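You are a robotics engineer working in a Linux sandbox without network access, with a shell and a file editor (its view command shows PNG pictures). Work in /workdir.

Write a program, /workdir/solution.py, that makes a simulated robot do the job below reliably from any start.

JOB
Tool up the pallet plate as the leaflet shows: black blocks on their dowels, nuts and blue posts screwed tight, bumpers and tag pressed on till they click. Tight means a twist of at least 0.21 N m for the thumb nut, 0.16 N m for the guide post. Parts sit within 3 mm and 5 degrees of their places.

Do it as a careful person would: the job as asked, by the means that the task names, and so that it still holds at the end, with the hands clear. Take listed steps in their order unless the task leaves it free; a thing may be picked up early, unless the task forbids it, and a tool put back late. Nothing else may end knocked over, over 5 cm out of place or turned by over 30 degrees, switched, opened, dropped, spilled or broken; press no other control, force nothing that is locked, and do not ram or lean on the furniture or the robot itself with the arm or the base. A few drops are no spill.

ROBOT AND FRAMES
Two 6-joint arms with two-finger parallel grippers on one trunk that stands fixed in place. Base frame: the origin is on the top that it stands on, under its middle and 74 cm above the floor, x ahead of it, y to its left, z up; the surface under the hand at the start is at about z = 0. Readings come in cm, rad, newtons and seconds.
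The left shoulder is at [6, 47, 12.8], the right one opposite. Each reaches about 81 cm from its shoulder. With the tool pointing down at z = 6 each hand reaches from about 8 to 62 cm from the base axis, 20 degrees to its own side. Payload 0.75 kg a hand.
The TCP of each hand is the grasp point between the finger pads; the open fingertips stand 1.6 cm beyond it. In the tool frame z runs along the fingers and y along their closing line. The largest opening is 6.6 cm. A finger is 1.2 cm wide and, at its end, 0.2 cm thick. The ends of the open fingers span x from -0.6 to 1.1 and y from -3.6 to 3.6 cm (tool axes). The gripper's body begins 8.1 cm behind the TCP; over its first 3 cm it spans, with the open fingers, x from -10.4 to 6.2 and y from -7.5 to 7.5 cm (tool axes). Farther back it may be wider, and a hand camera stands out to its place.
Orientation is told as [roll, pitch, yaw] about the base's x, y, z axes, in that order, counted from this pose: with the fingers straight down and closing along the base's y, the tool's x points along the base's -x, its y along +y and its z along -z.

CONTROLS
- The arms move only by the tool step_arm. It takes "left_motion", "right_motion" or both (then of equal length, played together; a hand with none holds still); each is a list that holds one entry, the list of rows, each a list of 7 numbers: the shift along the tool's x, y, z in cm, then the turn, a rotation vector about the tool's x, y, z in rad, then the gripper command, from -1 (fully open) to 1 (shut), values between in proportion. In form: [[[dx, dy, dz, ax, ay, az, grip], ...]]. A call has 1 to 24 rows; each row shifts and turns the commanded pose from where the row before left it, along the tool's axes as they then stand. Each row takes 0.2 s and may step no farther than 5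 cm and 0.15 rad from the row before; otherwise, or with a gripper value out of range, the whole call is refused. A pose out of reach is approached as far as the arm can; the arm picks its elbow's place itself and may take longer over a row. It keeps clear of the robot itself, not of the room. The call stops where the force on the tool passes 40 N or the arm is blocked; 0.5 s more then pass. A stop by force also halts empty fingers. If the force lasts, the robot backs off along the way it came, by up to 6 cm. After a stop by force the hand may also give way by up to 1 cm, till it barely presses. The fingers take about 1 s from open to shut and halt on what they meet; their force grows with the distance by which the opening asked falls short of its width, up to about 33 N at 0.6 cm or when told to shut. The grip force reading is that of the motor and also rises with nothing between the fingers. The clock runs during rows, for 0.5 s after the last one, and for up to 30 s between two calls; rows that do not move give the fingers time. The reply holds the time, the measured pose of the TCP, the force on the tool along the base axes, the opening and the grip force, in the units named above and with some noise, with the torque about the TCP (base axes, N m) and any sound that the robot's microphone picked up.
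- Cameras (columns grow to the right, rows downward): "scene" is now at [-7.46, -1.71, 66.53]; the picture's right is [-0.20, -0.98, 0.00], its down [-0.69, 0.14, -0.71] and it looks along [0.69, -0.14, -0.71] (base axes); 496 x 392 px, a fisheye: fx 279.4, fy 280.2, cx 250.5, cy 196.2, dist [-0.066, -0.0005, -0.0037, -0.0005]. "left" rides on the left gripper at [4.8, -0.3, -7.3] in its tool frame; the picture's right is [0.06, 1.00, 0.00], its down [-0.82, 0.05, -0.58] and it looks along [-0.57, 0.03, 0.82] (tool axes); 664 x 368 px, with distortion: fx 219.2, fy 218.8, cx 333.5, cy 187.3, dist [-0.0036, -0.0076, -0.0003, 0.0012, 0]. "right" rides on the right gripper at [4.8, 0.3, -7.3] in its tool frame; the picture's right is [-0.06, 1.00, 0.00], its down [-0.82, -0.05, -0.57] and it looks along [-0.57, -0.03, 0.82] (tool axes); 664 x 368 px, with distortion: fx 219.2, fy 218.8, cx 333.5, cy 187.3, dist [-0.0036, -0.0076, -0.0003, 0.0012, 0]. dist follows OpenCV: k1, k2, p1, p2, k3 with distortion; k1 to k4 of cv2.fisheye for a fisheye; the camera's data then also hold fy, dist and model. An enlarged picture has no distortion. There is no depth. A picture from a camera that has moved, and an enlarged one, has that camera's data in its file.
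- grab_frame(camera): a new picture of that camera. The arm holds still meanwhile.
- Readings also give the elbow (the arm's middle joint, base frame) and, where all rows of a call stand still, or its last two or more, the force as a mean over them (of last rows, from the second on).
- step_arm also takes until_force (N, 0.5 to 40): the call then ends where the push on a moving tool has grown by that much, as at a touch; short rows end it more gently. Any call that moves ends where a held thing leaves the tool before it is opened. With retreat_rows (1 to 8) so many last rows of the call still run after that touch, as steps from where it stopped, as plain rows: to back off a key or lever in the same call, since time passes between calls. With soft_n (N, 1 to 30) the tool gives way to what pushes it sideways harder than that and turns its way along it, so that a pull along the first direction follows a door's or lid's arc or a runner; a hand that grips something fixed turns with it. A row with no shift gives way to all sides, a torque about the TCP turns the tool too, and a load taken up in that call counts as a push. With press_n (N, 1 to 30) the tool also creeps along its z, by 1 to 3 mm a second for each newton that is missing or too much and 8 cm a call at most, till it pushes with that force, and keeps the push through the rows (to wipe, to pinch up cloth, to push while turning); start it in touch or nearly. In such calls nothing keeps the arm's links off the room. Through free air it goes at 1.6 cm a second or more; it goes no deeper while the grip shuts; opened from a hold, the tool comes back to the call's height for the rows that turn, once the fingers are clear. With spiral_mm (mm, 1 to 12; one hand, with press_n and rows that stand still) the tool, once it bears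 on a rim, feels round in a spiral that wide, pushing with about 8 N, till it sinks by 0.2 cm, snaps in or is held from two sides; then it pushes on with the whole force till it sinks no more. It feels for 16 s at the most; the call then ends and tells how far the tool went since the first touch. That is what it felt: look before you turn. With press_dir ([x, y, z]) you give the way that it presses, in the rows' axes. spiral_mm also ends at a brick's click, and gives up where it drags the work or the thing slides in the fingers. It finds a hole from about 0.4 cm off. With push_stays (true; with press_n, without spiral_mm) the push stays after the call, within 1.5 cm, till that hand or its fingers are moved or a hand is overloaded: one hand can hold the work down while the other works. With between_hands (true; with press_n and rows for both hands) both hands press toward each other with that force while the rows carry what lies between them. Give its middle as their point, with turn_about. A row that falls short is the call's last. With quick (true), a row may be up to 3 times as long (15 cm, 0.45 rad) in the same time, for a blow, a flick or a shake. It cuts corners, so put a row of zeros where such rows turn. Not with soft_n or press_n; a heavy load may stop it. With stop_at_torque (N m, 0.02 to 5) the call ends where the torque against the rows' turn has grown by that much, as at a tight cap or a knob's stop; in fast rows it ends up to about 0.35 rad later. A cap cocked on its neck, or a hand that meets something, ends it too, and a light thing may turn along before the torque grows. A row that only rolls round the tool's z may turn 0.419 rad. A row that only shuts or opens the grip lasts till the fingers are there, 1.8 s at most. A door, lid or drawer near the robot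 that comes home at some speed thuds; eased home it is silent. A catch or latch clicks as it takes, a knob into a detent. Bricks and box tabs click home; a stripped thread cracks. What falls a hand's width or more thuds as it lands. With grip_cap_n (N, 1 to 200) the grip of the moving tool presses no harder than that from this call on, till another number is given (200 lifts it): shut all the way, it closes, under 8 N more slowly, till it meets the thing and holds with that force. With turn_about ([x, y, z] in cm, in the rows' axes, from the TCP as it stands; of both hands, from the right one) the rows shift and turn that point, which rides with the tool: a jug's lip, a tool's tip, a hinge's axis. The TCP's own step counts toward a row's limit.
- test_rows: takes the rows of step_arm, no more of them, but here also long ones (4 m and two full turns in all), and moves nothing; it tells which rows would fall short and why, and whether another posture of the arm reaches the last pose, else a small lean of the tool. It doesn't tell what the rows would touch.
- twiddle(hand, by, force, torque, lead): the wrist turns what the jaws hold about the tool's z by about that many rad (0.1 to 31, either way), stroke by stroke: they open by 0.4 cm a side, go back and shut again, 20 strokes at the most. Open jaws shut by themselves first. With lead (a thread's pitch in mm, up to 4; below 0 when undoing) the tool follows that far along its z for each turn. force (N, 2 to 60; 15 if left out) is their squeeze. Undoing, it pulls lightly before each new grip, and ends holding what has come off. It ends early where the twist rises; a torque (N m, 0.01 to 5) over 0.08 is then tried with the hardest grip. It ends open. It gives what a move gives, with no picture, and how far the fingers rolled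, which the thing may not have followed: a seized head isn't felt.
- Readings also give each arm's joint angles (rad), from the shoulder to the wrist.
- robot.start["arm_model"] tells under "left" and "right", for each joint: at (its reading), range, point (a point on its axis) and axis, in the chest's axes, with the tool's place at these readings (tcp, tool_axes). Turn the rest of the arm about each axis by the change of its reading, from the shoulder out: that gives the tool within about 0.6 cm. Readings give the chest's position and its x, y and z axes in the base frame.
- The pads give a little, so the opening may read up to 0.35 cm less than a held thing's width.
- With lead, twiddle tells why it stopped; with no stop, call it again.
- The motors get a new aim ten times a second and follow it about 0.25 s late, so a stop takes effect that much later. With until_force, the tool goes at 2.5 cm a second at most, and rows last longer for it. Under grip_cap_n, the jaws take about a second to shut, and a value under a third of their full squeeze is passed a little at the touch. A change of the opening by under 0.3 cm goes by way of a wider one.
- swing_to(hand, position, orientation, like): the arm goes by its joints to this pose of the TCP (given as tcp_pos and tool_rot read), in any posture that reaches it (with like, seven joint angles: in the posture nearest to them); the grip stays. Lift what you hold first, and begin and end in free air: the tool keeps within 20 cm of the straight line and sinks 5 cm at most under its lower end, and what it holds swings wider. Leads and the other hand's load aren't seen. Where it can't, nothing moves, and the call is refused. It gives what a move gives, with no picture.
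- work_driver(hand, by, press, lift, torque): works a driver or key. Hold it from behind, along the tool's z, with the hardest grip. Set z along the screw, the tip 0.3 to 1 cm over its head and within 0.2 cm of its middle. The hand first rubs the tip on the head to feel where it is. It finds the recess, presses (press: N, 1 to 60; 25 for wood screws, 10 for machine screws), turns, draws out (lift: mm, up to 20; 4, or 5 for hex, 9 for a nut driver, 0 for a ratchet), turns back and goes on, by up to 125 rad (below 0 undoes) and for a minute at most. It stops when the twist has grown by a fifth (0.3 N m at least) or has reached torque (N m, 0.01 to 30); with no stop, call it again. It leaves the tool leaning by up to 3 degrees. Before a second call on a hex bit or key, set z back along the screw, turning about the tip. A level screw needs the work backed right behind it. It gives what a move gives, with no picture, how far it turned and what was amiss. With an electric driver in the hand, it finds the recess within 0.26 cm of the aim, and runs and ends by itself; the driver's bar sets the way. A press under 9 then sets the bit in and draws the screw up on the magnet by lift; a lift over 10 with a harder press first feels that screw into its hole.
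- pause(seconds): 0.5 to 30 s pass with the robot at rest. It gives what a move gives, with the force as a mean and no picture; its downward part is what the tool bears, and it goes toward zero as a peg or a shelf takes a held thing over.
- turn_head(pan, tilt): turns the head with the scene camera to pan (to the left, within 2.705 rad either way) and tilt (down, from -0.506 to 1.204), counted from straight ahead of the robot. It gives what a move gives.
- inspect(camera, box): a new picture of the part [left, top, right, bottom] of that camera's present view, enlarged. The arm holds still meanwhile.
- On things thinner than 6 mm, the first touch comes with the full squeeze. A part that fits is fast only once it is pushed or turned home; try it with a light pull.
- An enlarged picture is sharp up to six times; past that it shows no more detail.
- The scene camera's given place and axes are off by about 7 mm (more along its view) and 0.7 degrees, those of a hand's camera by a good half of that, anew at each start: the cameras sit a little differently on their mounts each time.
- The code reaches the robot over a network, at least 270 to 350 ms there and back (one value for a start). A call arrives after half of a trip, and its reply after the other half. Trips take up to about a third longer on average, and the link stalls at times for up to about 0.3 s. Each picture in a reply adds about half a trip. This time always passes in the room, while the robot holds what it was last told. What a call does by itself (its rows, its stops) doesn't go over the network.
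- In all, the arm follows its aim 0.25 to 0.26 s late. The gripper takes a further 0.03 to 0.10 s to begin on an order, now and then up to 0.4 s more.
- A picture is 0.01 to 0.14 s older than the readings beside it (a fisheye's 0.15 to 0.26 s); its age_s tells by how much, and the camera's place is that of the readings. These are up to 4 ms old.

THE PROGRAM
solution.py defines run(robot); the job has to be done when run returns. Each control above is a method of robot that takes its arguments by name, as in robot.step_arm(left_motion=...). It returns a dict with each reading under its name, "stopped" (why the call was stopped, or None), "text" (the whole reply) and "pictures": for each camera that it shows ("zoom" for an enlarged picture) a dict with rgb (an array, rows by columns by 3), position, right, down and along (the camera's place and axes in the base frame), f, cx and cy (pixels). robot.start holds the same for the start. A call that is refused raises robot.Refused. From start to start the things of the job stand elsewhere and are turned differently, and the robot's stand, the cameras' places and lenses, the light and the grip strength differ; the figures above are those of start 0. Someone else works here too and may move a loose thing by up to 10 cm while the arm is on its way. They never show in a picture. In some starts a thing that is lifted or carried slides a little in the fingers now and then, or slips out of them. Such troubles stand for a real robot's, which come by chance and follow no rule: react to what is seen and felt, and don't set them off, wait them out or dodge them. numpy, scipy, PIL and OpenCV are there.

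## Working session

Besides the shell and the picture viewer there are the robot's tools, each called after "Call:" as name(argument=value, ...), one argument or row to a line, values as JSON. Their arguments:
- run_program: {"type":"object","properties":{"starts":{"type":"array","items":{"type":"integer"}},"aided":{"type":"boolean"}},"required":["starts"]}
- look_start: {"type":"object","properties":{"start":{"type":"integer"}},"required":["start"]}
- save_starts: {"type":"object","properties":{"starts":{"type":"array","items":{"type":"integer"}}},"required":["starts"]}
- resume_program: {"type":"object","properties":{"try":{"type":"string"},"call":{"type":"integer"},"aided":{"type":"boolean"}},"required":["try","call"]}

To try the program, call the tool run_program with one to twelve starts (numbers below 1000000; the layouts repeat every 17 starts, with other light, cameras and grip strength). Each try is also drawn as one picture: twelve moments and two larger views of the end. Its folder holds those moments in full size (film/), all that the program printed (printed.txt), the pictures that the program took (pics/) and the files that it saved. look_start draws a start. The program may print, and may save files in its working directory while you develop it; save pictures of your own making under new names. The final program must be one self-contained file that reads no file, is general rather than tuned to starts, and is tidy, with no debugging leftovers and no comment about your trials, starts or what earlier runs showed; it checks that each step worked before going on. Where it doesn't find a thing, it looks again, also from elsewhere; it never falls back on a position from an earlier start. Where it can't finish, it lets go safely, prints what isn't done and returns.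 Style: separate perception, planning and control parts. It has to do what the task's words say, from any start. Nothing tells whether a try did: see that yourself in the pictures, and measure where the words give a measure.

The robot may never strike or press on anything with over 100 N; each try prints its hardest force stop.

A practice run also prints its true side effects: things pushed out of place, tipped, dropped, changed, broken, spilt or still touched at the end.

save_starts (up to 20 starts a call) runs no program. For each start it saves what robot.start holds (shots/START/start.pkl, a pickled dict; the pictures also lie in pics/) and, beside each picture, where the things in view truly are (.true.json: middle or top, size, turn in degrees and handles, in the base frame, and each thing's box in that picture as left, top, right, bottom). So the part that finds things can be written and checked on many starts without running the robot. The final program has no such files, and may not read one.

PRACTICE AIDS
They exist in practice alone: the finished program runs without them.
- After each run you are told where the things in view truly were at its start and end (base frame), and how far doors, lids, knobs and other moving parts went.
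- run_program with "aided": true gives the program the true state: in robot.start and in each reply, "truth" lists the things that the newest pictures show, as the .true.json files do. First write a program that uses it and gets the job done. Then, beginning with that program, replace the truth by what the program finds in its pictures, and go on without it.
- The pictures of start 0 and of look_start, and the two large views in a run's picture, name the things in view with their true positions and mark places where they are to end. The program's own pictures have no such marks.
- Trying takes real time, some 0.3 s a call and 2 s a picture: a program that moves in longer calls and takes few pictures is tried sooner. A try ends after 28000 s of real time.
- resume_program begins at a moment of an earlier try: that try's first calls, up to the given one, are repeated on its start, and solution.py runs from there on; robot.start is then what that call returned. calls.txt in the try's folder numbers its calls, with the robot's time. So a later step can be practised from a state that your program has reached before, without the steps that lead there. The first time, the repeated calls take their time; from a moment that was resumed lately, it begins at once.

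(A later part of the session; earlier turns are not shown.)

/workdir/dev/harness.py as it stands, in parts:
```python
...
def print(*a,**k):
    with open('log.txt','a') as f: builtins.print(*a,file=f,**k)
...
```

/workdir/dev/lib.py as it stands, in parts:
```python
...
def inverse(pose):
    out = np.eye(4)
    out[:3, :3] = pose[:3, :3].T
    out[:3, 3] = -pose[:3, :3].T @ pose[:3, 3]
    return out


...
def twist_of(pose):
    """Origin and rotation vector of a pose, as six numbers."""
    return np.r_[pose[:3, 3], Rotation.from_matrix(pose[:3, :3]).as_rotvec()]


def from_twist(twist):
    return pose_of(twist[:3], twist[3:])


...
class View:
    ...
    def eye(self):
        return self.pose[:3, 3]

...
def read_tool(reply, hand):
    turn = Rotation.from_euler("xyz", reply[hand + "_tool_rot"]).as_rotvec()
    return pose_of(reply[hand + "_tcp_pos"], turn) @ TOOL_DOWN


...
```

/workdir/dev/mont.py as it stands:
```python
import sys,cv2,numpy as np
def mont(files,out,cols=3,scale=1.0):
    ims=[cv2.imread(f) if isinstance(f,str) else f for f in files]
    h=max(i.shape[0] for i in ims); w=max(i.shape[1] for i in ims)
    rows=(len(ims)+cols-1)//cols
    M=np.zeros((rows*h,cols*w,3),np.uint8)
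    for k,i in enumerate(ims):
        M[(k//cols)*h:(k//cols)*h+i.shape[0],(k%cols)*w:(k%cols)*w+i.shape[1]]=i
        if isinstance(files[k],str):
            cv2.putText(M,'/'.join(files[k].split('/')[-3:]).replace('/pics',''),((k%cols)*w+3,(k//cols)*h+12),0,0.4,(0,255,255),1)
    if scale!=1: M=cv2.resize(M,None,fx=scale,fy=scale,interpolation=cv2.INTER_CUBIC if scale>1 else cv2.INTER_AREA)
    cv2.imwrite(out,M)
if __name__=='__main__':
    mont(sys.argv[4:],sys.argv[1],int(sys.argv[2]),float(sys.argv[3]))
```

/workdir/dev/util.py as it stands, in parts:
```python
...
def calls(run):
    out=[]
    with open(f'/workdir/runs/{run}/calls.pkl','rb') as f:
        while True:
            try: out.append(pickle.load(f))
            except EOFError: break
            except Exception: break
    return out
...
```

```bash
cd /workdir; cut -c1-220 runs/012_start3/log.txt
```

```text
plate [30.008  5.262  1.2    0.     0.     0.   ]
16 parts
fingers [ 4.894 -0.329 -7.226] 0.9603109817502773
left [1.63  2.608 1.17  0.642 5.428] [ 0.024  0.001 -0.002 -0.058 -0.003  0.046  0.005 -0.171 -0.018 -0.005 -0.     0.002  0.53  -0.02  -0.028 -0.     0.    -0.001  0.001  0.003]
== long bar [30.   17.27  1.2 ] 2 t 30.6
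  #1 take long bar score 0.90 n 148 moved [ 7.3 -0.4  0.1] [ 0.   0.  -0.4]
      settle [-0.5 -0.3 -0.2]   width 4.4 miss [-0.684 -0.071 -0.931]
  #2 held long bar score 0.87 n 154 moved [0.5 0.2 0. ] [ 0.2 -0.1 -0.1]
   grasp [ 0.096 -0.028  2.004] [0.3 0.1] 4.4
  #3 held long bar score 0.83 n 154 moved [ 0.1  0.  -0. ] [0.1 0.  0. ]
   grasp [ 0.086 -0.024  2.007] [ 0.3 -0. ] 4.4
  #4 plate score 0.58 n 276 moved [ 0.6 -1.   0.1] [-0.  0. -0.]
      settle [-1.1  0.  -0.4]      settle [-0.4  1.4 -1.4]      settle [ 0.3  0.4 -1.4]    before [ 0.3  0.4 36.7] [ 0.2 -0.2 -0.3] [1.9, 0.8, -0.7] 4.4 57.2
    down to 2.9 [ 0.9 -0.4 28.7] [ 0.1 -0.3 -0.4] [2.2, -0.7, 0.8] 4.4 58.9
    down to 0.8 [ 0.2 -0.   8.4] [ 0.2 -0.3 -0.5] [0.2, -0.7, 0.6] 4.4 60.8
    down to -0.5 [ 0.5 -0.2 -0.2] [ 0.1 -0.3 -0.6] [2.1, -2.1, 13.0] 4.4 62.7
  #5 held long bar score 0.76 n 153 moved [-0.3 -0.1  0.6] [-0.   0.5  0.1]
   grasp [ 0.12  -0.036  1.951] [-0.2  0. ] 4.4
    seen [ 0.3 -0.2  0.3] [ 0.   0.2 -0.4] [2.1, -2.1, 13.0] 4.4 62.7
  #6 placed score 0.80 n 162 moved [ 0.2  0.4 -0.1] [-0.2  0.2 -0.6]
   truth ([29.5, 17.2], [1.2, 3.4], -91.0, 0)
== nut [30.   17.27  3.4 ] 4 t 67.8
  #7 take nut score 0.60 n 180 moved [6.4 0.1 1.4] [0.1 0.1 0. ]
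      settle [ 0.3 -0.1  0.2]   width 2.64 miss [ 0.297  0.103 -0.259]
  #8 held nut score 0.65 n 135 moved [-0.2 -0.3 -0.4] [-0.3 -0.  -0. ]
   grasp [ 0.206 -0.023  1.967] [0.3 0. ] 2.64
  #9 held nut score 0.57 n 133 moved [0.  0.3 0.2] [ 0.8 -0.1 -0. ]
   grasp [ 0.236 -0.023  1.944] [-0.4 -0. ] 2.64
  #10 plate score 0.46 n 602 moved [ 0.4 -0.1 -0.5] [-0.3 -0.1 -0.3]
      settle [ 0.3 -0.2  0.2]    before [ 0.8 -2.6 16.3] [-0.   0.1 -0.2] [1.1, -2.9, 2.8] 2.64 91.2
    down to 0.7 [ 1.3 -3.  13.8] [-0.2 -0.1 -0.2] [-0.9, 0.8, 15.7] 2.64 92.9
   [58 step_arm t=100.8]  the left went: [-0.22, 0.25, -0.54] | stopped in row 3: SANK; RESET
    spiral [-0.3 -1.4  8.1] [-1.3 -1.6 -0.1] [-0.6, 0.2, -0.2] 2.6 100.8
   room [np.float64(0.3), np.float64(0.3), np.float64(0.3), np.float64(0.3), np.float64(0.3), np.float64(0.3), np.float64(0.3), np.float64(0.3), np.float64(0.3)]
   stroke 0 turned 1.40 lag [ 2. -6. -0. -0.  2.  8.] T [0.12, 0.31, 0.2] F [6.7, -8.5, -5.0] 2.61
  #11 held nut score 0.51 n 133 moved [-0.3 -0.   0. ] [0.1 0.5 0. ]
   grasp [ 0.207 -0.026  1.943] [0.1 0.2] 2.61
    seen [ 0.1 -1.8  8.1] [  0.1  -0.1 -80.6] [6.7, -8.5, -5.0] 2.61 104.8
    truth ([29.5, 17.2], [4.1, 5.6], 24.0, 0)
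    back miss [ 1.4 -2.7  6.8]
   stroke 1 turned 4.20 lag [ -2. -17.  -5.  -0.  10.   2.] T [0.17, 0.14, 0.14] F [1.0, -1.8, 1.1] 2.59
  #12 held nut score 0.47 n 144 moved [-0.1  0.2  0.3] [ 0.4  0.4 -0. ]
   grasp [-0.001 -0.019  2.584] [ 0.8 -0.1] 2.59
    seen [ 0.  -1.8  6.9] [ -0.3   0.8 119.1] [1.0, -1.8, 1.1] 2.59 122.9
    truth ([29.5, 17.2], [4.0, 5.5], 144.0, 0)
    back miss [ 2.1 -3.5  6.8]
   stroke 2 turned 4.19 lag [ -2. -15.  -9.  -1.  15.   6.] T [0.36, 0.28, 0.15] F [4.5, -5.1, 1.7] 2.59
  #13 held nut score 0.48 n 146 moved [-0.1  0.2  0.4] [ 0.3  0.2 -0. ]
   grasp [-0.021 -0.021  2.569] [ 0.5 -0.1] 2.59
    seen [-0.1 -1.7  6.1] [ -0.3   0.4 119.8] [4.5, -5.1, 1.7] 2.59 139.8
    truth ([29.5, 17.2], [4.0, 5.5], -96.0, 0)
    back miss [ 2.2 -3.2  7.5]
   stroke 3 turned 4.20 lag [ -1. -18.  -8.  -2.  14.   4.] T [-0.1, 0.04, 0.13] F [-0.3, 1.1, 0.7] 2.62
  #14 held nut score 0.46 n 148 moved [0.3 0.2 0.8] [ 0.  -0.4 -0. ]
   grasp [ 0.039 -0.01   2.596] [-0.1 -0.5] 2.62
    seen [ 0.3 -1.7  5.6] [ -1.3   0.3 119.4] [-0.3, 1.1, 0.7] 2.62 156.2
    truth ([29.5, 17.2], [3.9, 5.4], 24.0, 0)
    back miss [ 2.2 -3.3  7.9]
   stroke 4 turned 4.20 lag [ -2. -15. -13.  -1.  23.   0.] T [0.4, 0.29, 0.11] F [2.9, -3.9, 4.5] 2.61
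  #15 held nut score 0.41 n 146 moved [0.5 0.1 1.4] [-0.1  0.1  0. ]
   grasp [ 0.047 -0.013  2.598] [ 0.3 -0.4] 2.61
    seen [ 0.7 -1.7  5.7] [ -0.5   0.5 119.5] [2.9, -3.9, 4.5] 2.61 174.5
    truth ([29.5, 17.2], [3.8, 5.3], 144.0, 0)
    back miss [ 2.2 -3.8  7.7]
   stroke 5 turned 4.20 lag [ -2. -14. -14.  -2.  24.   0.] T [0.39, 0.26, 0.15] F [3.8, -4.9, 3.0] 2.6
  #16 held nut score 0.47 n 151 moved [ 0.5  0.3 -0.2] [-0.1 -0.8 -0. ]
   grasp [ 0.021 -0.012  2.73 ] [-0.7 -0.5] 2.6
    seen [ 0.6 -1.7  4.3] [ -1.4  -0.2 119.4] [3.8, -4.9, 3.0] 2.6 191.9
    truth ([29.5, 17.2], [3.7, 5.2], -97.0, 0)
    back miss [ 3.5 -3.8  8.7]
   stroke 6 turned 4.19 lag [ -2. -15. -15.  -1.  25.   6.] T [0.37, 0.32, 0.17] F [4.4, -4.6, 3.0] 2.59
  #17 held nut score 0.47 n 148 moved [0.4 0.2 0.2] [-0.2 -0.7  0. ]
   grasp [ 0.019 -0.012  2.748] [-0.4 -0.5] 2.59
    seen [ 0.6 -1.7  3.2] [ -1.3   0.  119.6] [4.4, -4.6, 3.0] 2.59 210.2
    truth ([29.5, 17.2], [3.6, 5.1], 23.0, 0)
    back miss [ 3.7 -3.5  8.9]
   stroke 7 turned 4.20 lag [  1. -12. -19.  -3.  32.   6.] T [0.03, 0.26, 0.13] F [4.4, -3.0, 1.0] 2.67
  #18 held nut score 0.49 n 170 moved [0.5 0.3 0.4] [ 0.5 -0.6 -0. ]
   grasp [ 0.067 -0.03   2.696] [-0.4  0.1] 2.67
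    seen [ 0.3 -1.4  2.3] [ -0.4  -0.7 119.4] [4.4, -3.0, 1.0] 2.67 228.8
    truth ([29.5, 17.2], [3.5, 5.0], 149.0, 0)
    back miss [ 3.4 -4.   8.7]
   stroke 8 turned 4.19 lag [ -0. -11. -19.  -6.  32.   8.] T [0.0, 0.16, 0.16] F [2.4, -1.1, 0.6] 2.68
  #19 held nut score 0.43 n 171 moved [ 0.9 -0.1  1. ] [-0.7 -0.9 -0. ]
   grasp [0.024 0.006 2.676] [-0.7 -0.8] 2.68
    seen [ 0.6 -1.9  2. ] [ -1.3  -0.2 119. ] [2.4, -1.1, 0.6] 2.68 247.3
    truth ([29.5, 17.2], [3.5, 5.0], -89.0, 0)
    back miss [ 4.4 -2.6  8.1]
   stroke 9 turned 4.20 lag [  1. -13. -17.  -5.  31.   8.] T [0.15, 0.24, 0.26] F [3.1, -4.1, -0.4] 2.67
  #20 held nut score 0.38 n 166 moved [-0.1 -0.   1.4] [-0.7 -0.2 -0. ]
   grasp [0.084 0.001 2.619] [-0.  -0.4] 2.67
    seen [ 0.8 -1.8  1.9] [ -0.4  -0.2 119.2] [3.1, -4.1, -0.4] 2.67 266.2
    truth ([29.5, 17.2], [3.4, 4.9], 81.0, 0)
    back miss [ 4.2 -3.3  9.3]
   [128 step_arm t=278.0]  stopped in row 8: the held thing left the tool; RESET
   stroke 10 turned 0.85 lag [0. 0. 0. 0. 0. 0.] T [0.01, -0.17, -0.12] F [1.7, -1.7, 0.9] 0.0
    truth ([29.5, 17.2], [3.4, 4.9], 81.0, 0) next 0.3
    slow turned 0.488 lag [ 35. -24.   6.  29.  35.  13.] T [0.05, 0.15, 0.22] 0.0
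  #21 held nut score 0.03 n 59 moved [ 1.2 -0.2  0.5] [-0.1 -0.4  0. ]
   grasp [-0.095 -0.007  2.697] [0.4 0.1] 0.0
    seen [-16.2  -5.6  -0.1] [ -1.1   1.1 -76.9] [-18.1, 9.1, 14.1] 0.0 285.1
    truth ([29.5, 17.2], [3.4, 4.9], 81.0, 0)
    back miss [ 3.3 -1.1  6.7]
   [136 step_arm t=296.7]  stopped in row 8: the torque grew by the amount asked; RESET
   stroke 11 turned 0.70 lag [0. 0. 0. 0. 0. 0.] T [0.15, 0.04, -0.3] F [-0.7, -0.5, 0.0] 2.6
    truth ([29.5, 17.2], [3.4, 4.9], 79.0, 0) next 0.45
    slow turned 0.451 lag [ 17. -18.   2.  12.  29.  40.] T [-0.27, -0.2, 0.85] 2.46
  #22 held nut score 0.05 n 119 moved [-0.1  0.   1.9] [ 0.1 -0.8 -0. ]
   grasp [0.247 0.026 2.379] [ 1.1 -0.7] 2.46
    seen [-10.4  -1.   -0.3] [  0.9   0.5 -67. ] [-18.3, 13.2, 9.3] 2.46 303.1
    truth ([29.5, 17.2], [3.4, 4.9], 76.0, 0)
    back miss [ 4.2 -2.3  6.7]
   [144 step_arm t=316.1]  stopped in row 11: the torque grew by the amount asked; RESET
   stroke 12 turned 1.25 lag [0. 0. 0. 0. 0. 0.] T [0.0, -0.06, -0.31] F [1.3, -0.4, 1.8] 1.66
    truth ([29.5, 17.2], [3.4, 4.9], 75.0, 0) next 0.6
   [146 step_arm t=322.0]  stops so far: 1, the hardest at 49 N | stopped in row 20: the force on the tool passed its limit at 49 N (the readings are from after the stop); RESET
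    slow turned 0.365 lag [0. 0. 0. 0. 0. 0.] T [0.1, 0.15, -0.09] 0.02
    truth ([29.5, 17.2], [3.4, 4.9], 76.0, 0) next 0.9
   [148 step_arm t=324.1]  stops so far: 2, the hardest at 49 N | stopped in row 4: the force on the tool passed its limit at 43 N (the readings are from after the stop); RESET
    slow turned 0.030 lag [0. 0. 0. 0. 0. 0.] T [0.09, -0.03, -0.15] 0.02
    truth ([29.5, 17.2], [3.4, 4.9], 76.0, 0) next 1.4
   [150 step_arm t=326.3]  stops so far: 3, the hardest at 49 N | stopped in row 4: the force on the tool passed its limit at 43 N (the readings are from after the stop); RESET
    slow turned 0.028 lag [0. 0. 0. 0. 0. 0.] T [0.02, -0.07, -0.14] 0.02
  #23 held nut score 0.27 n 99 moved [-2.6  1.8  3.9] [-1.  -1.9  0. ]
   grasp [0.473 0.082 2.158] [ 2.3 -0.6] 0.02
    seen [-22.2   8.1   2.8] [  0.8   1.4 -96.6] [0.2, 0.1, 1.1] 0.02 326.3
    truth ([29.5, 17.2], [3.4, 4.9], 76.0, 0)
   [152 step_arm t=328.2]  stops so far: 3, the hardest at 49 N
   [153 step_arm t=329.9]  stops so far: 3, the hardest at 49 N
   [154 step_arm t=331.8]  stops so far: 3, the hardest at 49 N
  #24 placed score 0.65 n 168 moved [-0.1 -0.5  1.4] [0.2 1.3 0.1]
   truth ([29.5, 17.2], [3.4, 4.9], 76.0, 0)
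== pin [24.45 17.27  2.  ] 4 t 331.8
   [156 swing_to t=335.0]  stops so far: 3, the hardest at 49 N
   [157 step_arm t=338.3]  stops so far: 3, the hardest at 49 N
  #25 take pin score 0.64 n 228 moved [ 5.1 -0.5 -1.2] [-0.2 -0.2 -0. ]
   [159 step_arm t=341.3]  stops so far: 3, the hardest at 49 N
   [160 step_arm t=343.2]  stops so far: 3, the hardest at 49 N
   [161 step_arm t=344.6]  stops so far: 3, the hardest at 49 N
      settle [ 0.7  0.7 -0.2]   [162 step_arm t=345.6]  stops so far: 3, the hardest at 49 N
      settle [ 0.7  1.  -1.5]   [163 step_arm t=346.7]  stops so far: 3, the hardest at 49 N
      settle [ 0.9 -0.8 -1.6]   [164 step_arm t=347.8]  stops so far: 3, the hardest at 49 N
      settle [ 0.9 -0.4 -1.9]   [165 step_arm t=348.9]  stops so far: 3, the hardest at 49 N
   [166 step_arm t=350.3]  stops so far: 3, the hardest at 49 N
   width 1.37 miss [-0.781  0.713 -2.548]
   [167 step_arm t=352.2]  stops so far: 3, the hardest at 49 N
  #26 held pin score 0.48 n 207 moved [-0.  -0.9  2.4] [-2.2  0.   0. ]
   grasp [ 0.121 -0.01   2.706] [ 2.5 -0.1] 1.37
   [169 step_arm t=355.7]  stops so far: 3, the hardest at 49 N
  #27 held pin score 0.48 n 207 moved [-0.1 -0.1 -0. ] [-0.2  0.1 -0. ]
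   grasp [ 0.111 -0.02   2.709] [2.7 0.1] 1.37
  #28 plate score 0.48 n 616 moved [ 1.   0.4 -1.6] [-0.3 -0.8 -0.2]
   [172 step_arm t=359.4]  stops so far: 3, the hardest at 49 N
   [173 step_arm t=360.6]  stops so far: 3, the hardest at 49 N
      settle [ 1.1 -0.9  0.8]   [174 step_arm t=361.7]  stops so far: 3, the hardest at 49 N
      settle [ 0.5  0.5 -0.2]   [175 step_arm t=362.9]  stops so far: 3, the hardest at 49 N
      settle [ 0.5  0.7 -0.3]   [176 step_arm t=364.0]  stops so far: 3, the hardest at 49 N
      settle [-0.4  0.9 -0.5]   [177 step_arm t=365.0]  stops so far: 3, the hardest at 49 N
    before [ 2.   1.7 17. ] [0.  0.1 0.1] [-2.8, 3.1, 3.1] 1.37 365.0
   [178 step_arm t=366.7]  stops so far: 3, the hardest at 49 N
    down to 0.8 [ 3.2 -2.7 15.9] [-1.1 -0.2  0.2] [-1.4, 1.6, 17.4] 1.38 366.7
   [179 step_arm t=383.4]  the left went: [0.31, 0.29, -0.67] | stops so far: 3, the hardest at 49 N | stopped in row 3: SANK; RESET
    spiral [ 6.3 -0.1  9.1] [-0.8  0.2  0.1] [3.3, -5.6, -0.5] 1.38 383.4
  #29 held pin score 0.12 n 208 moved [ 0.5 -0.8 -2.6] [ 1.2  0.1 -0. ]
   grasp [0.014 0.012 2.963] [ 1.5 -0.2] 1.38
    seen [ 8.  -0.6  6.1] [0.5 0.3 0.1] [3.3, -5.6, -0.5] 1.38 383.4
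   [181 step_arm t=385.1]  stops so far: 3, the hardest at 49 N
   [182 step_arm t=386.4]  stops so far: 3, the hardest at 49 N
   [183 step_arm t=388.7]  stops so far: 3, the hardest at 49 N
  #30 placed score 0.47 n 121 moved [ 1.8 -1.7 -4. ] [-0.   0.3 -0. ]
   truth ([24.8, 16.1], [3.2, 5.1], -165.0, 90)
```

```bash
cd /workdir; cut -c1-220 runs/012_start1/log.txt
```

```text
plate [29.817  0.37   1.2    0.     0.    -0.001]
16 parts
fingers [ 4.47   0.497 -7.389] 0.8736257473224122
right [1.201 0.376 0.784 1.312 0.734] [ 0.01   0.001  0.001 -0.041 -0.029  0.022  0.244  0.343  0.072 -0.     0.002  0.005 -0.194  0.312 -0.075  0.    -0.     0.     0.003 -0.001]
== low block [ 37.636 -10.595   1.2  ] 4 t 28.7
  #1 take low block score 0.83 n 272 moved [ 4.6 -0.8 -0.5] [-0.1  0.1 -0.4]
      settle [ 0.4 -0.7 -0.1]      settle [ 0.7 -0.6 -0.6]      settle [ 0.6 -0.8 -0.7]      settle [ 0.5  0.5 -0.9]   width 2.29 miss [-1.89  -0.918 -1.726]
  #2 held low block score 0.75 n 255 moved [0.8 0.5 0.8] [ 0.1  0.2 -0.8]
   grasp [-0.1   -0.038  2.746] [0.5 0.4] 2.29
  #3 held low block score 0.67 n 262 moved [ 0.1 -0.1 -0. ] [-0.1 -0.1 -0.1]
   grasp [-0.092 -0.045  2.747] [0.5 0.4] 2.29
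  #4 plate score 0.68 n 74 moved [-1.3 -0.2 -0. ] [-0. -0.  0.]
      settle [0.2 0.7 0.6]      settle [-0.2  0.5 -0.6]    before [-2.7  0.5 13.1] [ 0.1  0.  -0.1] [0.9, -0.4, 3.5] 2.29 54.1
    down to 0.4 [-2.3  0.7  9.8] [ 0.2 -0.1 -0. ] [3.8, 2.2, 13.0] 2.29 55.8
   [39 step_arm t=61.8]  the right went: [0.28, 0.03, -0.98] | stopped in row 3: SANK; RESET
    spiral [ 0.8  1.2 -0.1] [-0.  -0.4 -0.4] [0.8, 0.5, 1.2] 2.29 61.8
  #5 held low block score 0.83 n 273 moved [-0.   0.1 -0.2] [0.3 0.1 0. ]
   grasp [-0.1   -0.043  2.764] [0.8 0.3] 2.29
    seen [ 0.1  0.2 -0.2] [ 0.2 -0.2 -0.4] [0.8, 0.5, 1.2] 2.29 61.8
  #6 placed score 0.85 n 280 moved [-0.   0.7 -1.4] [0.9 0.2 0.1]
   truth ([37.1, -10.5], [1.2, 4.8], -90.0, 0)
== tall block [ 30.  -12.6   1.2] 1 t 67.0
  #7 take tall block score 0.58 n 208 moved [ 2.8 -0.3 -2.5] [ 0.4  0.1 -0.9]
      settle [ 0.4 -0.3  0.5]   width 3.58 miss [-0.039 -0.68  -0.176]
  #8 held tall block score 0.12 n 104 moved [-0.5 -0.6  0.8] [-0.5  0.5 -0.1]
   grasp [ 0.026 -0.038  8.501] [-0.5  0.4] 1.0
   [54 step_arm t=83.4]  stopped in row 1: the held thing left the tool; RESET
Traceback (most recent call last):
  File "solution.py", line 1344, in run
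    try: job(robot)
         ~~~^^^^^^^
  File "solution.py", line 1373, in job
    seat=h.line_up(seat)
  File "solution.py", line 1225, in line_up
    self.travel(raised(seat, part.handling.entry + 3.0) @ inverse(self.grasp))
    ~~~~~~~~~~~^^^^^^^^^^^^^^^^^^^^^^^^^^^^^^^^^^^^^^^^^^^^^^^^^^^^^^^^^^^^^^^
  File "solution.py", line 1163, in travel
    arm.go(*way[1:], pace=3.0)
    ~~~~~~^^^^^^^^^^^^^^^^^^^^
  File "solution.py", line 1059, in go
    raise Setback("the arm was stopped: " + reply["stopped"])
<run_path>.Setback: the arm was stopped: stopped in row 1 (right hand): the held thing left the tool; the commanded pose is now the measured one
```

```bash
cd /workdir; cut -c1-200 runs/012_start7/log.txt
```

```text
plate [28.369 -4.762  1.2    0.     0.    -0.008]
16 parts
fingers [ 4.426  0.294 -7.716] 0.8425727386415646
right [0.639 0.452 0.821 1.109 1.192] [ 0.009  0.001  0.001 -0.052 -0.005  0.017 -0.011  0.69  -0.173 -0.001  0.005  0.001  0.095  0.161 -0.082  0.    -0.     0.     0.002 -0.004]
== bumper [38.45 12.51  1.2 ] 0 t 30.2
== bumper [21.55 12.51  1.2 ] 0 t 30.2
== bumper [ 38.45 -22.51   1.2 ] 8 t 30.2
  #1 take bumper score 0.80 n 176 moved [ 0.3 -2.6 -0.8] [-0.1 -0.   0. ]
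      settle [-1.1 -0.3 -0.1]      settle [-0.7  0.  -0.8]   width 1.84 miss [-0.765  0.703 -0.948]
  #2 held bumper score 0.57 n 110 moved [ 0.1  0.6 -0.7] [-0.2 -0.1  0. ]
   grasp [0.206 0.062 2.031] [0.4 0.5] 1.84
  #3 held bumper score 0.55 n 109 moved [ 0.  0. -0.] [-0.  0.  0.]
   grasp [0.204 0.063 2.033] [0.3 0.5] 1.84
  #4 plate score 0.57 n 131 moved [-1.4 -0.3 -0.1] [-0.1 -0.1  0.4]
      settle [0.3 0.4 0.1]    before [ 2.8  0.6 15.5] [0.  0.  0.1] [0.0, 1.8, 3.9] 1.84 64.7
    down to 0.6 [ 3.1  1.  10.7] [ 0.2 -0.3  0. ] [0.5, 0.3, 10.8] 1.84 66.4
   [35 step_arm t=76.6]  the right went: [-0.28, 0.02, -1.57] | heard: snap | stopped in row 3: SANK; RESET
    spiral [ 0.9  1.8 -4.9] [ 0.6 -1.1 -0.2] [0.0, 0.2, 0.3] 1.81 76.6
  #5 held bumper score 0.61 n 96 moved [-2.  -2.   4.4] [-0.8  1.1  0. ]
   grasp [0.477 0.067 1.586] [-1.   0.3] 1.81
    seen [-0.2 -0.4 -0.5] [-0.1  0.  -0.2] [0.0, 0.2, 0.3] 1.81 76.6
   [38 step_arm t=79.5]  heard: pop
  #6 placed score 0.80 n 168 moved [-0.  -0.5  0.6] [ 0.2 -0.3 -0. ]
   truth ([37.9, -22.4], [1.3, 3.3], 152.0, 0)
== bumper [ 21.55 -22.51   1.2 ] 6 t 81.5
  #7 take bumper score 0.78 n 177 moved [ 2.8 -1.  -0.8] [ 0.  -0.1  0. ]
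      settle [ 0.5 -0.2 -0.1]   width 1.89 miss [-0.88  -0.185 -1.112]
  #8 held bumper score 0.60 n 114 moved [-0.4  0.5 -0.1] [ 0.1 -0.3  0. ]
   grasp [0.221 0.066 1.955] [0.4 0.3] 1.88
  #9 held bumper score 0.45 n 110 moved [0.3 0.1 1.2] [-0.1  0.5  0. ]
   grasp [0.254 0.066 1.833] [0.9 0.4] 1.88
  #10 plate score 0.54 n 131 moved [-0.2  0.6  1.1] [ 0.  -0.   0.2]
      settle [-0.6 -0.2  0.3]      settle [-0.5 -0.3 -0.5]      settle [-0.6 -0.4 -0.7]      settle [-0.9 -0.5 -1.5]    before [ 2.6  2.5 13.3] [ 0.2 -0.4  0.1] [2.7, 3.8, 0.1] 1.88 113.7
    down to 0.6 [ 5.1  4.5 10.7] [ 0.8 -1.   0.2] [0.1, -1.0, 16.2] 1.89 115.3
   [61 step_arm t=129.3]  the right went: [-0.47, -0.55, -1.4] | heard: snap | stopped in row 3: SANK; RESET
    spiral [ 0.8 -0.4 -3.3] [ 0.6 -1.5 -0.7] [-1.0, -3.0, -1.1] 1.82 129.3
  #11 held bumper score 0.46 n 97 moved [-2.  -0.6  2.8] [-0.9  2.8 -0. ]
   grasp [0.062 0.071 1.541] [3.8 0.3] 1.82
    seen [-1.   0.1 -0.1] [-0.3  1.4 -0.7] [-1.0, -3.0, -1.1] 1.82 129.3
   [63 step_arm t=131.1]  heard: pop
  #12 placed score 0.70 n 166 moved [-0.3  0.3  0.3] [ 0.2  0.1 -0.1]
   truth ([21.1, -22.4], [1.3, 3.3], 122.0, 0)
== low block [ 37.636 -15.595   1.2  ] 3 t 134.4
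  #13 take low block score 0.81 n 272 moved [ 3.  -3.1 -2. ] [-0.1  0.2  0.4]
      settle [-0.3 -0.3 -0.2]   width 2.29 miss [-0.552 -0.67  -1.404]
  #14 held low block score 0.69 n 236 moved [-0.9  0.5  0.3] [0.1 0.7 0.6]
   grasp [0.171 0.089 2.826] [-0.5 -0.3] 2.29
  #15 held low block score 0.68 n 253 moved [-0. -0. -0.] [ 0.1 -0.1  0. ]
   grasp [0.174 0.09  2.827] [-0.4 -0.2] 2.29
  #16 plate score 0.62 n 62 moved [-1.1 -0.7 -0.4] [-0.  -0.1  0.1]
      settle [-0.6  0.2 -0.5]      settle [-0.9 -0.1 -1.3]      settle [-1.2 -0.1 -2.9]      settle [-0.1  0.2 -3.6]    before [-1.4  2.3 10.1] [ 0.2  0.1 -0.3] [-0.5, -0.7, 0.6] 2.29 165.8
    down to 0.4 [-0.2  3.1  9.4] [ 0.3 -0.4 -0.3] [2.3, 0.6, 14.8] 2.29 167.4
   [86 step_arm t=177.9]  the right went: [-0.19, -0.36, -0.96] | stopped in row 3: SANK; RESET
    spiral [-1.   0.6 -0.1] [ 2.6 -2.2  0.4] [2.0, 1.7, 1.4] 2.29 177.9
  #17 held low block score 0.78 n 254 moved [-0.1 -0.6 -0. ] [-2.3  0.4 -0.4]
   grasp [0.237 0.102 2.828] [-2.7 -0.7] 2.29
    seen [-0.4  0.3  0.1] [ 0.4 -1.6  0.1] [2.0, 1.7, 1.4] 2.29 177.9
  #18 placed score 0.84 n 280 moved [ 0.1  0.4 -0.9] [0.9 0.1 0.1]
   truth ([37.1, -15.5], [1.2, 4.8], -90.0, 0)
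== tall block [ 30.  -17.6   1.2] 2 t 182.9
  #19 take tall block score 0.53 n 206 moved [ 2.5  0.2 -2.6] [-0.2  0.1 -0.2]
      settle [ 0.9 -0.5 -0.2]      settle [-0.3 -0.4 -1.6]   width 3.57 miss [-0.545 -0.88  -2.155]
  #20 held tall block score 0.49 n 177 moved [-0.7 -0.  -3.4] [-0.  -0.1 -0.2]
   grasp [-0.101  0.021  8.724] [0.5 0.3] 3.57
  #21 held tall block score 0.76 n 164 moved [-0.   0.3  0. ] [ 0.2 -0.  -0. ]
   grasp [-0.099  0.049  8.723] [0.5 0.1] 3.57
  #22 plate score 0.57 n 170 moved [-0.6 -0.5  1.1] [-0.3 -0.1  0.1]
      settle [-0.7  0.2  0.1]      settle [ 0.5 -0.9 -0.2]      settle [ 0.4 -1.1 -0.5]      settle [-0.1 -0.8 -0.7]    before [ 3.1 -0.4 12.9] [-0.   0.   0.2] [2.2, 1.3, 0.1] 3.57 211.6
    down to 0.4 [3.9 0.  4. ] [ 0.  -0.1  0.2] [1.5, 1.2, 0.7] 3.57 213.2
    down to -0.5 [ 3.7 -0.   3. ] [ 0.4 -0.2  0.3] [0.8, 0.0, 14.5] 3.57 214.8
  #23 held tall block score 0.62 n 166 moved [-0.4 -0.1 -0.6] [-0.   0.3 -0.3]
   grasp [-0.062  0.036  8.782] [0.3 0.2] 3.57
    seen [ 3.5 -0.2  2.5] [ 0.3 -0.2 -0.1] [0.8, 0.0, 14.5] 3.57 214.8
  #24 placed score 0.47 n 236 moved [1.  0.1 2.3] [0.1 0.2 0.4]
   truth ([30.0, -17.5], [2.2, 11.8], -180.0, 0)
== post [33.32 -8.56  1.2 ] 4 t 219.9
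  #25 take post score 0.86 n 175 moved [ 3.7 -3.  -2.4] [-0.1 -0.  -0. ]
      settle [-0.7 -0.2 -0.2]      settle [-0.7 -0.5 -0.6]      settle [ 0.7  0.1 -1.1]      settle [ 0.1  0.2 -2. ]   width 2.85 miss [-0.052 -0.223 -2.145]
  #26 held post score 0.86 n 111 moved [-0.7  0.2  0.9] [-0.   0.2  0. ]
   grasp [ 0.107  0.069 12.192] [ 0.1 -0. ] 2.85
  #27 held post score 0.83 n 118 moved [-0.  -0.  -0.1] [-0.  0. -0.]
   grasp [ 0.113  0.066 12.199] [0.1 0. ] 2.85
  #28 plate score 0.62 n 760 moved [ 0.5 -0.2 -0.3] [-0.3 -0.2  0.3]
      settle [-0.5 -1.1 -1.4]      settle [-0.6 -1.1 -2.7]      settle [-0.7 -1.  -3. ]      settle [-0.5 -0.6 -3.4]    before [-0.4  2.3 13.6] [-0.1  0.2  0.2] [0.5, 0.2, 2.6] 2.85 250.1
    down to 0.8 [ 4.6  6.1 13.3] [ 0.8 -0.8  0.3] [5.1, 5.6, 12.4] 2.85 251.8
   [139 step_arm t=268.8]  the right went: [-0.07, 0.16, -0.16]
    spiral [ 4.1  9.  11.6] [ 1.3 -1.   1.5] [5.9, 9.1, 9.1] 2.88 268.8
   room [np.float64(2.2), np.float64(2.2), np.float64(2.2), np.float64(2.2), np.float64(2.2), np.float64(2.2), np.float64(2.2), np.float64(2.2), np.float64(2.2)]
   stroke 0 turned 1.70 lag [ 1. -2.  5.  3.  9.  2.] T [-0.08, 0.1, 0.1] F [8.2, 10.3, -0.4] 2.84
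  #29 held post score 0.75 n 106 moved [-2.5 -0.6  1.8] [-0.5  1.2 -0. ]
   grasp [ 0.161 -0.182 12.017] [0.  1.3] 2.84
    seen [-5.6 -3.3 14.4] [ -2.2   0.4 -96.2] [8.2, 10.3, -0.4] 2.84 272.5
    truth ([32.5, -8.6], [2.6, 16.4], 158.0, 2)
    back miss [-2.5 -2.6  0.5]
   stroke 1 turned 4.20 lag [-0. -7.  7.  5.  7. -3.] T [0.06, -0.07, 0.04] F [5.2, 7.4, -0.8] 0.0
  #30 held post score 0.10 n 71 moved [-0.1  1.6  0.4] [ 0.4 -0.  -0. ]
   grasp [ 0.583 -0.257 12.506] [-0.6  0.2] 0.0
    seen [-8.1  0.  13.2] [  1.    0.5 119.1] [5.2, 7.4, -0.8] 0.0 289.0
    truth ([44.6, -7.0], [-0.6, 3.6], -173.0, 90)
    back miss [-2.2 -1.9  1. ]
   stroke 2 turned 4.20 lag [-0. -6.  8.  0.  6. -5.] T [-0.09, 0.02, 0.09] F [8.1, 10.8, 0.6] 0.0
  #31 held post score 0.11 n 78 moved [-1.1 -0.7 -1.1] [-0.5  0.3  0. ]
   grasp [ 0.354 -0.519 12.688] [-0.   0.9] 0.0
    seen [-8.6 -3.7  9.9] [  0.7   1.5 119.4] [8.1, 10.8, 0.6] 0.0 305.3
    truth ([44.6, -7.0], [-0.6, 3.6], -173.0, 90)
    back miss [-2.5 -2.1  1.3]
   stroke 3 turned 4.19 lag [-1. -5.  5.  4. 10. -7.] T [0.06, -0.14, 0.07] F [5.6, 7.6, -1.2] 0.0
  #32 held post score 0.08 n 79 moved [ 0.7  0.7 -1.1] [ 0.3 -0.3 -0. ]
   grasp [ 0.57  -0.264 12.736] [-0.7  0. ] 0.0
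    seen [-7.9 -1.1  6.4] [  0.9   0.4 119.3] [5.6, 7.6, -1.2] 0.0 322.1
    truth ([44.6, -7.0], [-0.6, 3.6], -173.0, 90)
    back miss [-2.2 -2.2  1.5]
   stroke 4 turned 4.19 lag [ 1. -7.  6.  4. 11. -5.] T [0.0, 0.0, 0.1] F [7.8, 10.6, 1.1] 0.0
  #33 held post score 0.08 n 71 moved [0.2 1.5 0.6] [ 0.7 -0.  -0. ]
   grasp [ 0.601 -0.275 12.592] [-1.   0.1] 0.0
    seen [-8.6  0.   5.2] [  1.2   0.1 119.2] [7.8, 10.6, 1.1] 0.0 338.6
    truth ([44.6, -7.0], [-0.6, 3.6], -173.0, 90)
    back miss [-2.7 -2.5  1.9]
   stroke 5 turned 4.20 lag [-1. -8.  5.  4. 12. -6.] T [-0.12, 0.06, 0.1] F [8.4, 11.0, 1.0] 0.01
  #34 held post score 0.08 n 74 moved [-0.4  0.6  0.3] [ 0.3  0.2 -0. ]
   grasp [ 0.591 -0.501 12.669] [-0.8  0.7] 0.01
    seen [-9.9 -1.5  3.4] [  1.4   0.8 119.3] [8.4, 11.0, 1.0] 0.01 355.2
    truth ([44.6, -7.0], [-0.6, 3.6], -173.0, 90)
    back miss [-2.6 -2.4  3.2]
   stroke 6 turned 4.19 lag [ -1.  -6.   0.   5.  17. -10.] T [-0.1, 0.06, 0.11] F [8.2, 11.1, 1.8] 0.0
  #35 held post score 0.09 n 81 moved [0.6 0.4 0.2] [ 0.2 -0.3 -0. ]
   grasp [ 0.5   -0.294 12.799] [-0.4  0. ] 0.0
    seen [-8.1 -1.   1.2] [  0.6   0.5 119.5] [8.2, 11.1, 1.8] 0.0 371.8
    truth ([44.6, -7.0], [-0.6, 3.6], -173.0, 90)
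    back miss [-2.3 -2.8  3.4]
   stroke 7 turned 4.19 lag [-0. -9.  3.  3. 21. -7.] T [0.07, -0.12, 0.06] F [2.5, 3.8, -2.4] 0.0
  #36 held post score 0.07 n 76 moved [-0.6  1.  -0.3] [ 0.8  0.4 -0. ]
   grasp [ 0.656 -0.601 12.855] [-1.4  0.6] 0.0
    seen [-12.8  -3.   -1.2] [  2.    0.8 119.5] [2.5, 3.8, -2.4] 0.0 388.4
    truth ([44.6, -7.0], [-0.6, 3.6], -173.0, 90)
    back miss [-2.6 -2.5  3.6]
   stroke 8 turned 4.19 lag [-1. -8. -1.  2. 19. -8.] T [-0.03, 0.0, 0.12] F [6.9, 10.6, -0.1] 0.02
  #37 held post score 0.08 n 87 moved [-0.2  2.   0.7] [ 0.4 -0.2 -0. ]
   grasp [ 0.671 -0.331 12.799] [-0.7  0.2] 0.02
    seen [-8.4 -0.7 -2.5] [  0.9   0.6 119.7] [6.9, 10.6, -0.1] 0.02 405.1
    truth ([44.6, -7.0], [-0.6, 3.6], -173.0, 90)
    back miss [-2.2 -2.8  4.1]
   stroke 9 turned 4.20 lag [-0. -9. -0.  3. 20. -1.] T [0.08, -0.13, 0.07] F [3.7, 4.9, -1.0] 0.0
  #38 held post score 0.09 n 73 moved [-0.6  1.  -0.1] [ 0.7  0.4 -0. ]
   grasp [ 0.567 -0.392 12.926] [-1.3  0.4] 0.0
    seen [-10.   -3.   -4.4] [  1.7   0.6 119.3] [3.7, 4.9, -1.0] 0.0 422.0
    truth ([44.6, -7.0], [-0.6, 3.6], -173.0, 90)
    back miss [-2.6 -4.1  3.9]
   stroke 10 turned 4.20 lag [-2. -9. -2.  2. 26. -7.] T [-0.08, -0.02, 0.05] F [4.8, 6.4, -1.3] 0.0
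  #39 held post score 0.06 n 81 moved [-0.4  1.9 -0.2] [ 0.8  0.2 -0. ]
   grasp [ 0.664 -0.471 13.024] [-1.2  0.3] 0.0
    seen [-9.7 -2.1 -7.1] [  1.6   0.4 119.5] [4.8, 6.4, -1.3] 0.0 438.2
    truth ([44.6, -7.0], [-0.6, 3.6], -173.0, 90)
    back miss [-2.5 -4.6  5.1]
   stroke 11 turned 4.19 lag [ -2.  -9.  -4.   2.  25. -11.] T [-0.13, -0.02, 0.09] F [6.8, 9.2, 0.8] 0.0
  #40 held post score 0.06 n 93 moved [-0.8  0.4 -0.6] [-0.   0.2 -0. ]
   grasp [ 0.576 -0.546 13.104] [-0.6  0.7] 0.0
    seen [-9.6 -2.5 -9.7] [  1.3   1.1 119.7] [6.8, 9.2, 0.8] 0.0 454.8
    truth ([44.6, -7.0], [-0.6, 3.6], -173.0, 90)
    back miss [-2.2 -3.6  5.1]
   stroke 12 turned 4.19 lag [ -3.  -9.  -6.   3.  26. -12.] T [-0.12, 0.02, 0.14] F [7.7, 11.7, 1.1] 0.01
  #41 held post score 0.05 n 90 moved [ 0.3  0.3 -0.1] [ 0.  -0.1 -0. ]
   grasp [ 0.577 -0.589 13.01 ] [-0.6  0.5] 0.01
    seen [ -9.7  -2.8 -11.1] [  1.1   0.9 119.4] [7.7, 11.7, 1.1] 0.01 471.2
    truth ([44.6, -7.0], [-0.6, 3.6], -173.0, 90)
    back miss [-1.2 -3.7  6.1]
   stroke 13 turned 4.20 lag [ -4. -10.  -3.   3.  22.  -6.] T [-0.11, 0.04, 0.11] F [9.0, 11.2, 0.8] 0.01
  #42 held post score 0.04 n 77 moved [-1.2  1.8 -0.4] [ 0.8  0.5 -0. ]
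   grasp [ 0.622 -0.58  13.156] [-1.6  0.7] 0.01
    seen [ -9.7  -2.1 -14.3] [  2.2   0.2 119. ] [9.0, 11.2, 0.8] 0.01 488.1
    truth ([44.6, -7.0], [-0.6, 3.6], -173.0, 90)
    back miss [-0.9 -3.7  6. ]
   stroke 14 turned 4.19 lag [ -3.  -7. -12.   3.  32. -11.] T [0.03, 0.07, 0.07] F [6.4, 8.9, 0.3] 0.02
  #43 held post score 0.06 n 83 moved [ 0.3  0.1 -0.2] [-0.2 -0.3  0. ]
   grasp [ 0.41  -0.564 13.133] [-0.4  0.5] 0.02
    seen [ -8.7  -3.7 -15.8] [  0.9   1.1 119.6] [6.4, 8.9, 0.3] 0.02 504.6
    truth ([44.6, -7.0], [-0.6, 3.6], -173.0, 90)
    back miss [-1.2 -4.3  6.8]
   stroke 15 turned 4.20 lag [-3. -9. -9.  3. 29. -8.] T [-0.03, -0.07, 0.09] F [6.2, 8.7, -0.3] 0.02
  #44 held post score 0.05 n 75 moved [-0.2 -0.   0.2] [ 0.1  0.1 -0. ]
   grasp [ 0.335 -0.521 13.12 ] [-0.6  0.5] 0.02
    seen [ -8.2  -4.9 -17.3] [  1.2   1.1 119.2] [6.2, 8.7, -0.3] 0.02 521.2
    truth ([44.6, -7.0], [-0.6, 3.6], -173.0, 90)
    back miss [-0.1 -3.4  7.7]
  #45 placed score 0.05 n 174 moved [-1.6 -1.1 -0.5] [-0.2  0.6  0. ]
   truth ([44.6, -7.0], [-0.6, 3.6], -173.0, 90)
```

```bash
cd /workdir; cat > dev/tr.py <<'E'
import sys; from util import *
import lib
from lib import *
def trace_calls(run,a,b):
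    C=calls(run)
    for k in range(a,min(b+1,len(C))):
        n,kw,r=C[k]
        if n in('inspect','grab_frame'): continue
        h=kw.get('hand') or ('left' if 'left_motion' in kw else 'right')
        s=''
        if n=='step_arm':
            rows=np.array(kw[h+'_motion'][0]); M=np.eye(4)
            for x in rows: M=M@from_twist(x[:6])
            T=read_tool(r,h); tw=twist_of(M)
            s='%2d rows d=%s turn=%.2f g=%.2f %s'%(len(rows),((T@inverse(M))[:3,:3]@tw[:3]*10).round(1),rows[:,5].sum(),rows[-1,6],{a:b for a,b in kw.items() if 'motion' not in a and a!='press_dir'} or '')
        if 'refused' in r: print(k,n,'refused'); continue
        print(k,n[:5],'t=%.1f'%r['t'],s,'| pos',r[h+'_tcp_pos'],'F',r[h+'_contact_force'],'Tz',r[h+'_ft_torque'][2],'w',r[h+'_width'],r[h+'_grasp_force'],(r['stopped'] or '')[-40:])
if __name__=='__main__': trace_calls(sys.argv[1],int(sys.argv[2]),int(sys.argv[3]))
E
cd dev; python3 tr.py 012_start7 33 39; python3 tr.py 012_start7 59 66;python3 tr.py 012_start7 85 90; python3 tr.py 012_start3 56 76; python3 -c "
from util import *
print(np.array(calls('012_start3')[0][2]['arm_model']['left']['range']))"
```

```text
33 step_ t=64.7  2 rows d=[ 1.3  0.2 -4.2] turn=-0.00 g=1.00  | pos [38.34, -22.12, 4.97] F [0.0, 1.8, 3.9] Tz -0.06 w 1.84 33.0 
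34 step_ t=66.4  4 rows d=[ 0.1 -0.1 -9.5] turn=0.00 g=1.00  | pos [38.37, -22.09, 4.5] F [0.5, 0.3, 10.8] Tz -0.05 w 1.84 33.3 
35 step_ t=76.6  3 rows d=[0. 0. 0.] turn=0.00 g=1.00 {'press_n': 22, 'spiral_mm': 7} | pos [38.14, -22.05, 2.93] F [0.0, 0.2, 0.3] Tz -0.01 w 1.81 33.2 e commanded pose is now the measured one
37 step_ t=78.2  1 rows d=[6.  1.4 8.5] turn=-0.00 g=1.00  | pos [38.14, -22.05, 2.94] F [-3.3, -2.2, -9.6] Tz -0.11 w 1.81 32.8 
38 step_ t=79.5  1 rows d=[0. 0. 0.] turn=0.00 g=0.03  | pos [38.28, -22.0, 3.1] F [2.8, 2.3, -3.6] Tz -0.03 w 3.25 0.1 
39 step_ t=81.5  6 rows d=[ 1.1  2.  55.8] turn=-0.00 g=0.03  | pos [38.46, -22.04, 8.47] F [0.2, 0.4, -6.0] Tz 0.1 w 3.25 0.2 
59 step_ t=113.7  1 rows d=[ 0.6  0.3 -0. ] turn=-0.00 g=1.00  | pos [20.88, -22.11, 4.61] F [2.7, 3.8, 0.1] Tz -0.1 w 1.88 32.9 
60 step_ t=115.3  4 rows d=[ 0.2 -0.1 -9.6] turn=0.00 g=1.00  | pos [21.12, -21.95, 4.34] F [0.1, -1.0, 16.2] Tz 0.02 w 1.89 33.3 
61 step_ t=129.3  3 rows d=[0. 0. 0.] turn=0.00 g=1.00 {'press_n': 22, 'spiral_mm': 7} | pos [20.71, -22.45, 2.93] F [-1.0, -3.0, -1.1] Tz 0.06 w 1.82 32.8 e commanded pose is now the measured one
63 step_ t=131.1  1 rows d=[3.4 5.7 3.7] turn=-0.00 g=1.00  | pos [20.71, -22.4, 3.03] F [-4.3, -6.7, -1.6] Tz -0.06 w 1.82 32.4 
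64 step_ t=132.3  1 rows d=[0. 0. 0.] turn=0.00 g=0.03  | pos [20.81, -22.19, 3.18] F [-2.9, -5.2, -1.0] Tz 0.03 w 3.19 0.1 
65 step_ t=134.4  6 rows d=[-0.7  1.8 55.8] turn=-0.01 g=0.03  | pos [20.82, -22.12, 8.38] F [1.3, -0.5, -6.0] Tz 0.05 w 3.19 0.1 
85 step_ t=167.4  4 rows d=[ 0.  -0.2 -9.5] turn=0.00 g=1.00  | pos [37.05, -15.04, 5.12] F [2.3, 0.6, 14.8] Tz 0.05 w 2.29 33.1 
86 step_ t=177.9  3 rows d=[0. 0. 0.] turn=0.00 g=1.00 {'press_n': 8, 'spiral_mm': 7} | pos [36.93, -15.43, 4.18] F [2.0, 1.7, 1.4] Tz -0.03 w 2.29 32.8 e commanded pose is now the measured one
88 step_ t=179.6  1 rows d=[6.3 3.2 7.8] turn=-0.00 g=1.00  | pos [36.93, -15.42, 4.33] F [-6.4, -5.8, -4.0] Tz -0.05 w 2.29 32.3 
89 step_ t=180.8  1 rows d=[0. 0. 0.] turn=0.00 g=-0.09  | pos [37.12, -15.21, 4.47] F [-3.1, -1.5, -3.6] Tz -0.04 w 3.61 0.1 
90 step_ t=182.9  6 rows d=[-0.2  0.8 65. ] turn=-0.00 g=-0.09  | pos [37.14, -15.18, 10.48] F [0.0, 0.8, -5.6] Tz -0.09 w 3.61 0.0 
56 step_ t=91.2  2 rows d=[ 1.3  0.4 -4.3] turn=0.00 g=1.00  | pos [29.46, 16.82, 6.97] F [1.1, -2.9, 2.8] Tz 0.15 w 2.64 33.0 
57 step_ t=92.9  4 rows d=[ 0.   0.1 -9.5] turn=-0.00 g=1.00  | pos [29.51, 16.79, 6.72] F [-0.9, 0.8, 15.7] Tz -0.06 w 2.64 32.8 
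58 step_ t=100.8  3 rows d=[0. 0. 0.] turn=0.00 g=1.00 {'press_n': 6, 'spiral_mm': 7} | pos [29.31, 17.02, 6.14] F [-0.6, 0.2, -0.2] Tz -0.01 w 2.6 33.6 e commanded pose is now the measured one
59 step_ t=104.8 11 rows d=[-0.8  1.   7.4] turn=1.41 g=1.00 {'stop_at_torque': 0.3} | pos [29.04, 17.22, 6.18] F [6.7, -8.5, -5.0] Tz 0.2 w 2.61 32.5 
61 step_ t=106.7  1 rows d=[ 2.6 -3.3  5.3] turn=-0.01 g=1.00  | pos [29.04, 17.22, 6.19] F [3.1, -3.4, -13.7] Tz -0.1 w 2.61 32.9 
62 step_ t=108.0  1 rows d=[0. 0. 0.] turn=0.00 g=-0.15  | pos [29.16, 17.1, 6.74] F [0.2, 1.0, -5.4] Tz -0.04 w 3.82 0.2 
63 step_ t=111.3 12 rows d=[ 1.1  6.1 -3.7] turn=-4.20 g=-0.15 {'quick': True} | pos [29.59, 17.27, 6.82] F [6.0, -7.7, -1.0] Tz -0.04 w 3.82 0.0 
64 step_ t=112.8  1 rows d=[0. 0. 0.] turn=0.00 g=1.00  | pos [29.34, 17.34, 6.81] F [3.4, -4.2, 0.3] Tz -0.09 w 2.59 32.6 
65 step_ t=120.2 24 rows d=[-3.3 -5.8 -3. ] turn=3.07 g=1.00 {'stop_at_torque': 0.3} | pos [29.29, 17.16, 6.73] F [4.1, -3.8, 4.2] Tz 0.14 w 2.59 33.5 
66 step_ t=122.9  9 rows d=[-0.9  2.4  0.6] turn=1.14 g=1.00 {'stop_at_torque': 0.3} | pos [29.21, 17.24, 6.7] F [1.0, -1.8, 1.1] Tz 0.14 w 2.59 33.2 
68 step_ t=124.6  1 rows d=[ 1.6 -2.1  3.6] turn=-0.01 g=1.00  | pos [29.2, 17.24, 6.7] F [-2.3, 4.1, -5.7] Tz -0.05 w 2.59 33.4 
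69 step_ t=125.9  1 rows d=[0. 0. 0.] turn=0.00 g=-0.15  | pos [29.23, 17.24, 6.76] F [-1.9, 2.5, -5.2] Tz -0.04 w 3.83 0.1 
70 step_ t=129.2 12 rows d=[ 2.7  5.4 -2.4] turn=-4.20 g=-0.15 {'quick': True} | pos [29.66, 17.2, 6.71] F [7.1, -8.9, -0.5] Tz -0.14 w 3.83 0.0 
71 step_ t=130.4  1 rows d=[0. 0. 0.] turn=0.00 g=1.00  | pos [29.34, 17.31, 6.69] F [3.0, -4.0, -0.1] Tz -0.07 w 2.59 33.0 
72 step_ t=137.0 24 rows d=[-3.3 -5.7 -3. ] turn=3.07 g=1.00 {'stop_at_torque': 0.3} | pos [29.28, 17.18, 6.62] F [2.3, -1.4, 4.6] Tz 0.07 w 2.59 32.9 
73 step_ t=139.8  9 rows d=[-0.9  2.3  0.6] turn=1.14 g=1.00 {'stop_at_torque': 0.3} | pos [29.26, 17.25, 6.58] F [4.5, -5.1, 1.7] Tz 0.15 w 2.59 34.0 
75 step_ t=141.6  1 rows d=[ 2.1 -2.7  4.5] turn=-0.02 g=1.00  | pos [29.25, 17.25, 6.59] F [1.1, -0.5, -5.5] Tz -0.11 w 2.59 33.3 
76 step_ t=142.8  1 rows d=[0. 0. 0.] turn=0.00 g=-0.15  | pos [29.3, 17.18, 6.63] F [0.3, 0.5, -4.6] Tz -0.09 w 3.8 0.1 
[[-3.054  3.054]
 [-1.815  1.222]
 [ 0.     0.   ]
 [ 0.035  3.107]
 [-3.054  3.054]
 [-1.833  2.199]
 [-3.054  3.054]]
```

```bash
cd /workdir; python3 dev/mont.py view/m.png 3 0.6 runs/012_start7/fit0{19,20,21,24,25,27}.jpg runs/012_start3/fit0{25,27,28}.jpg
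```

```text
(no output)
```

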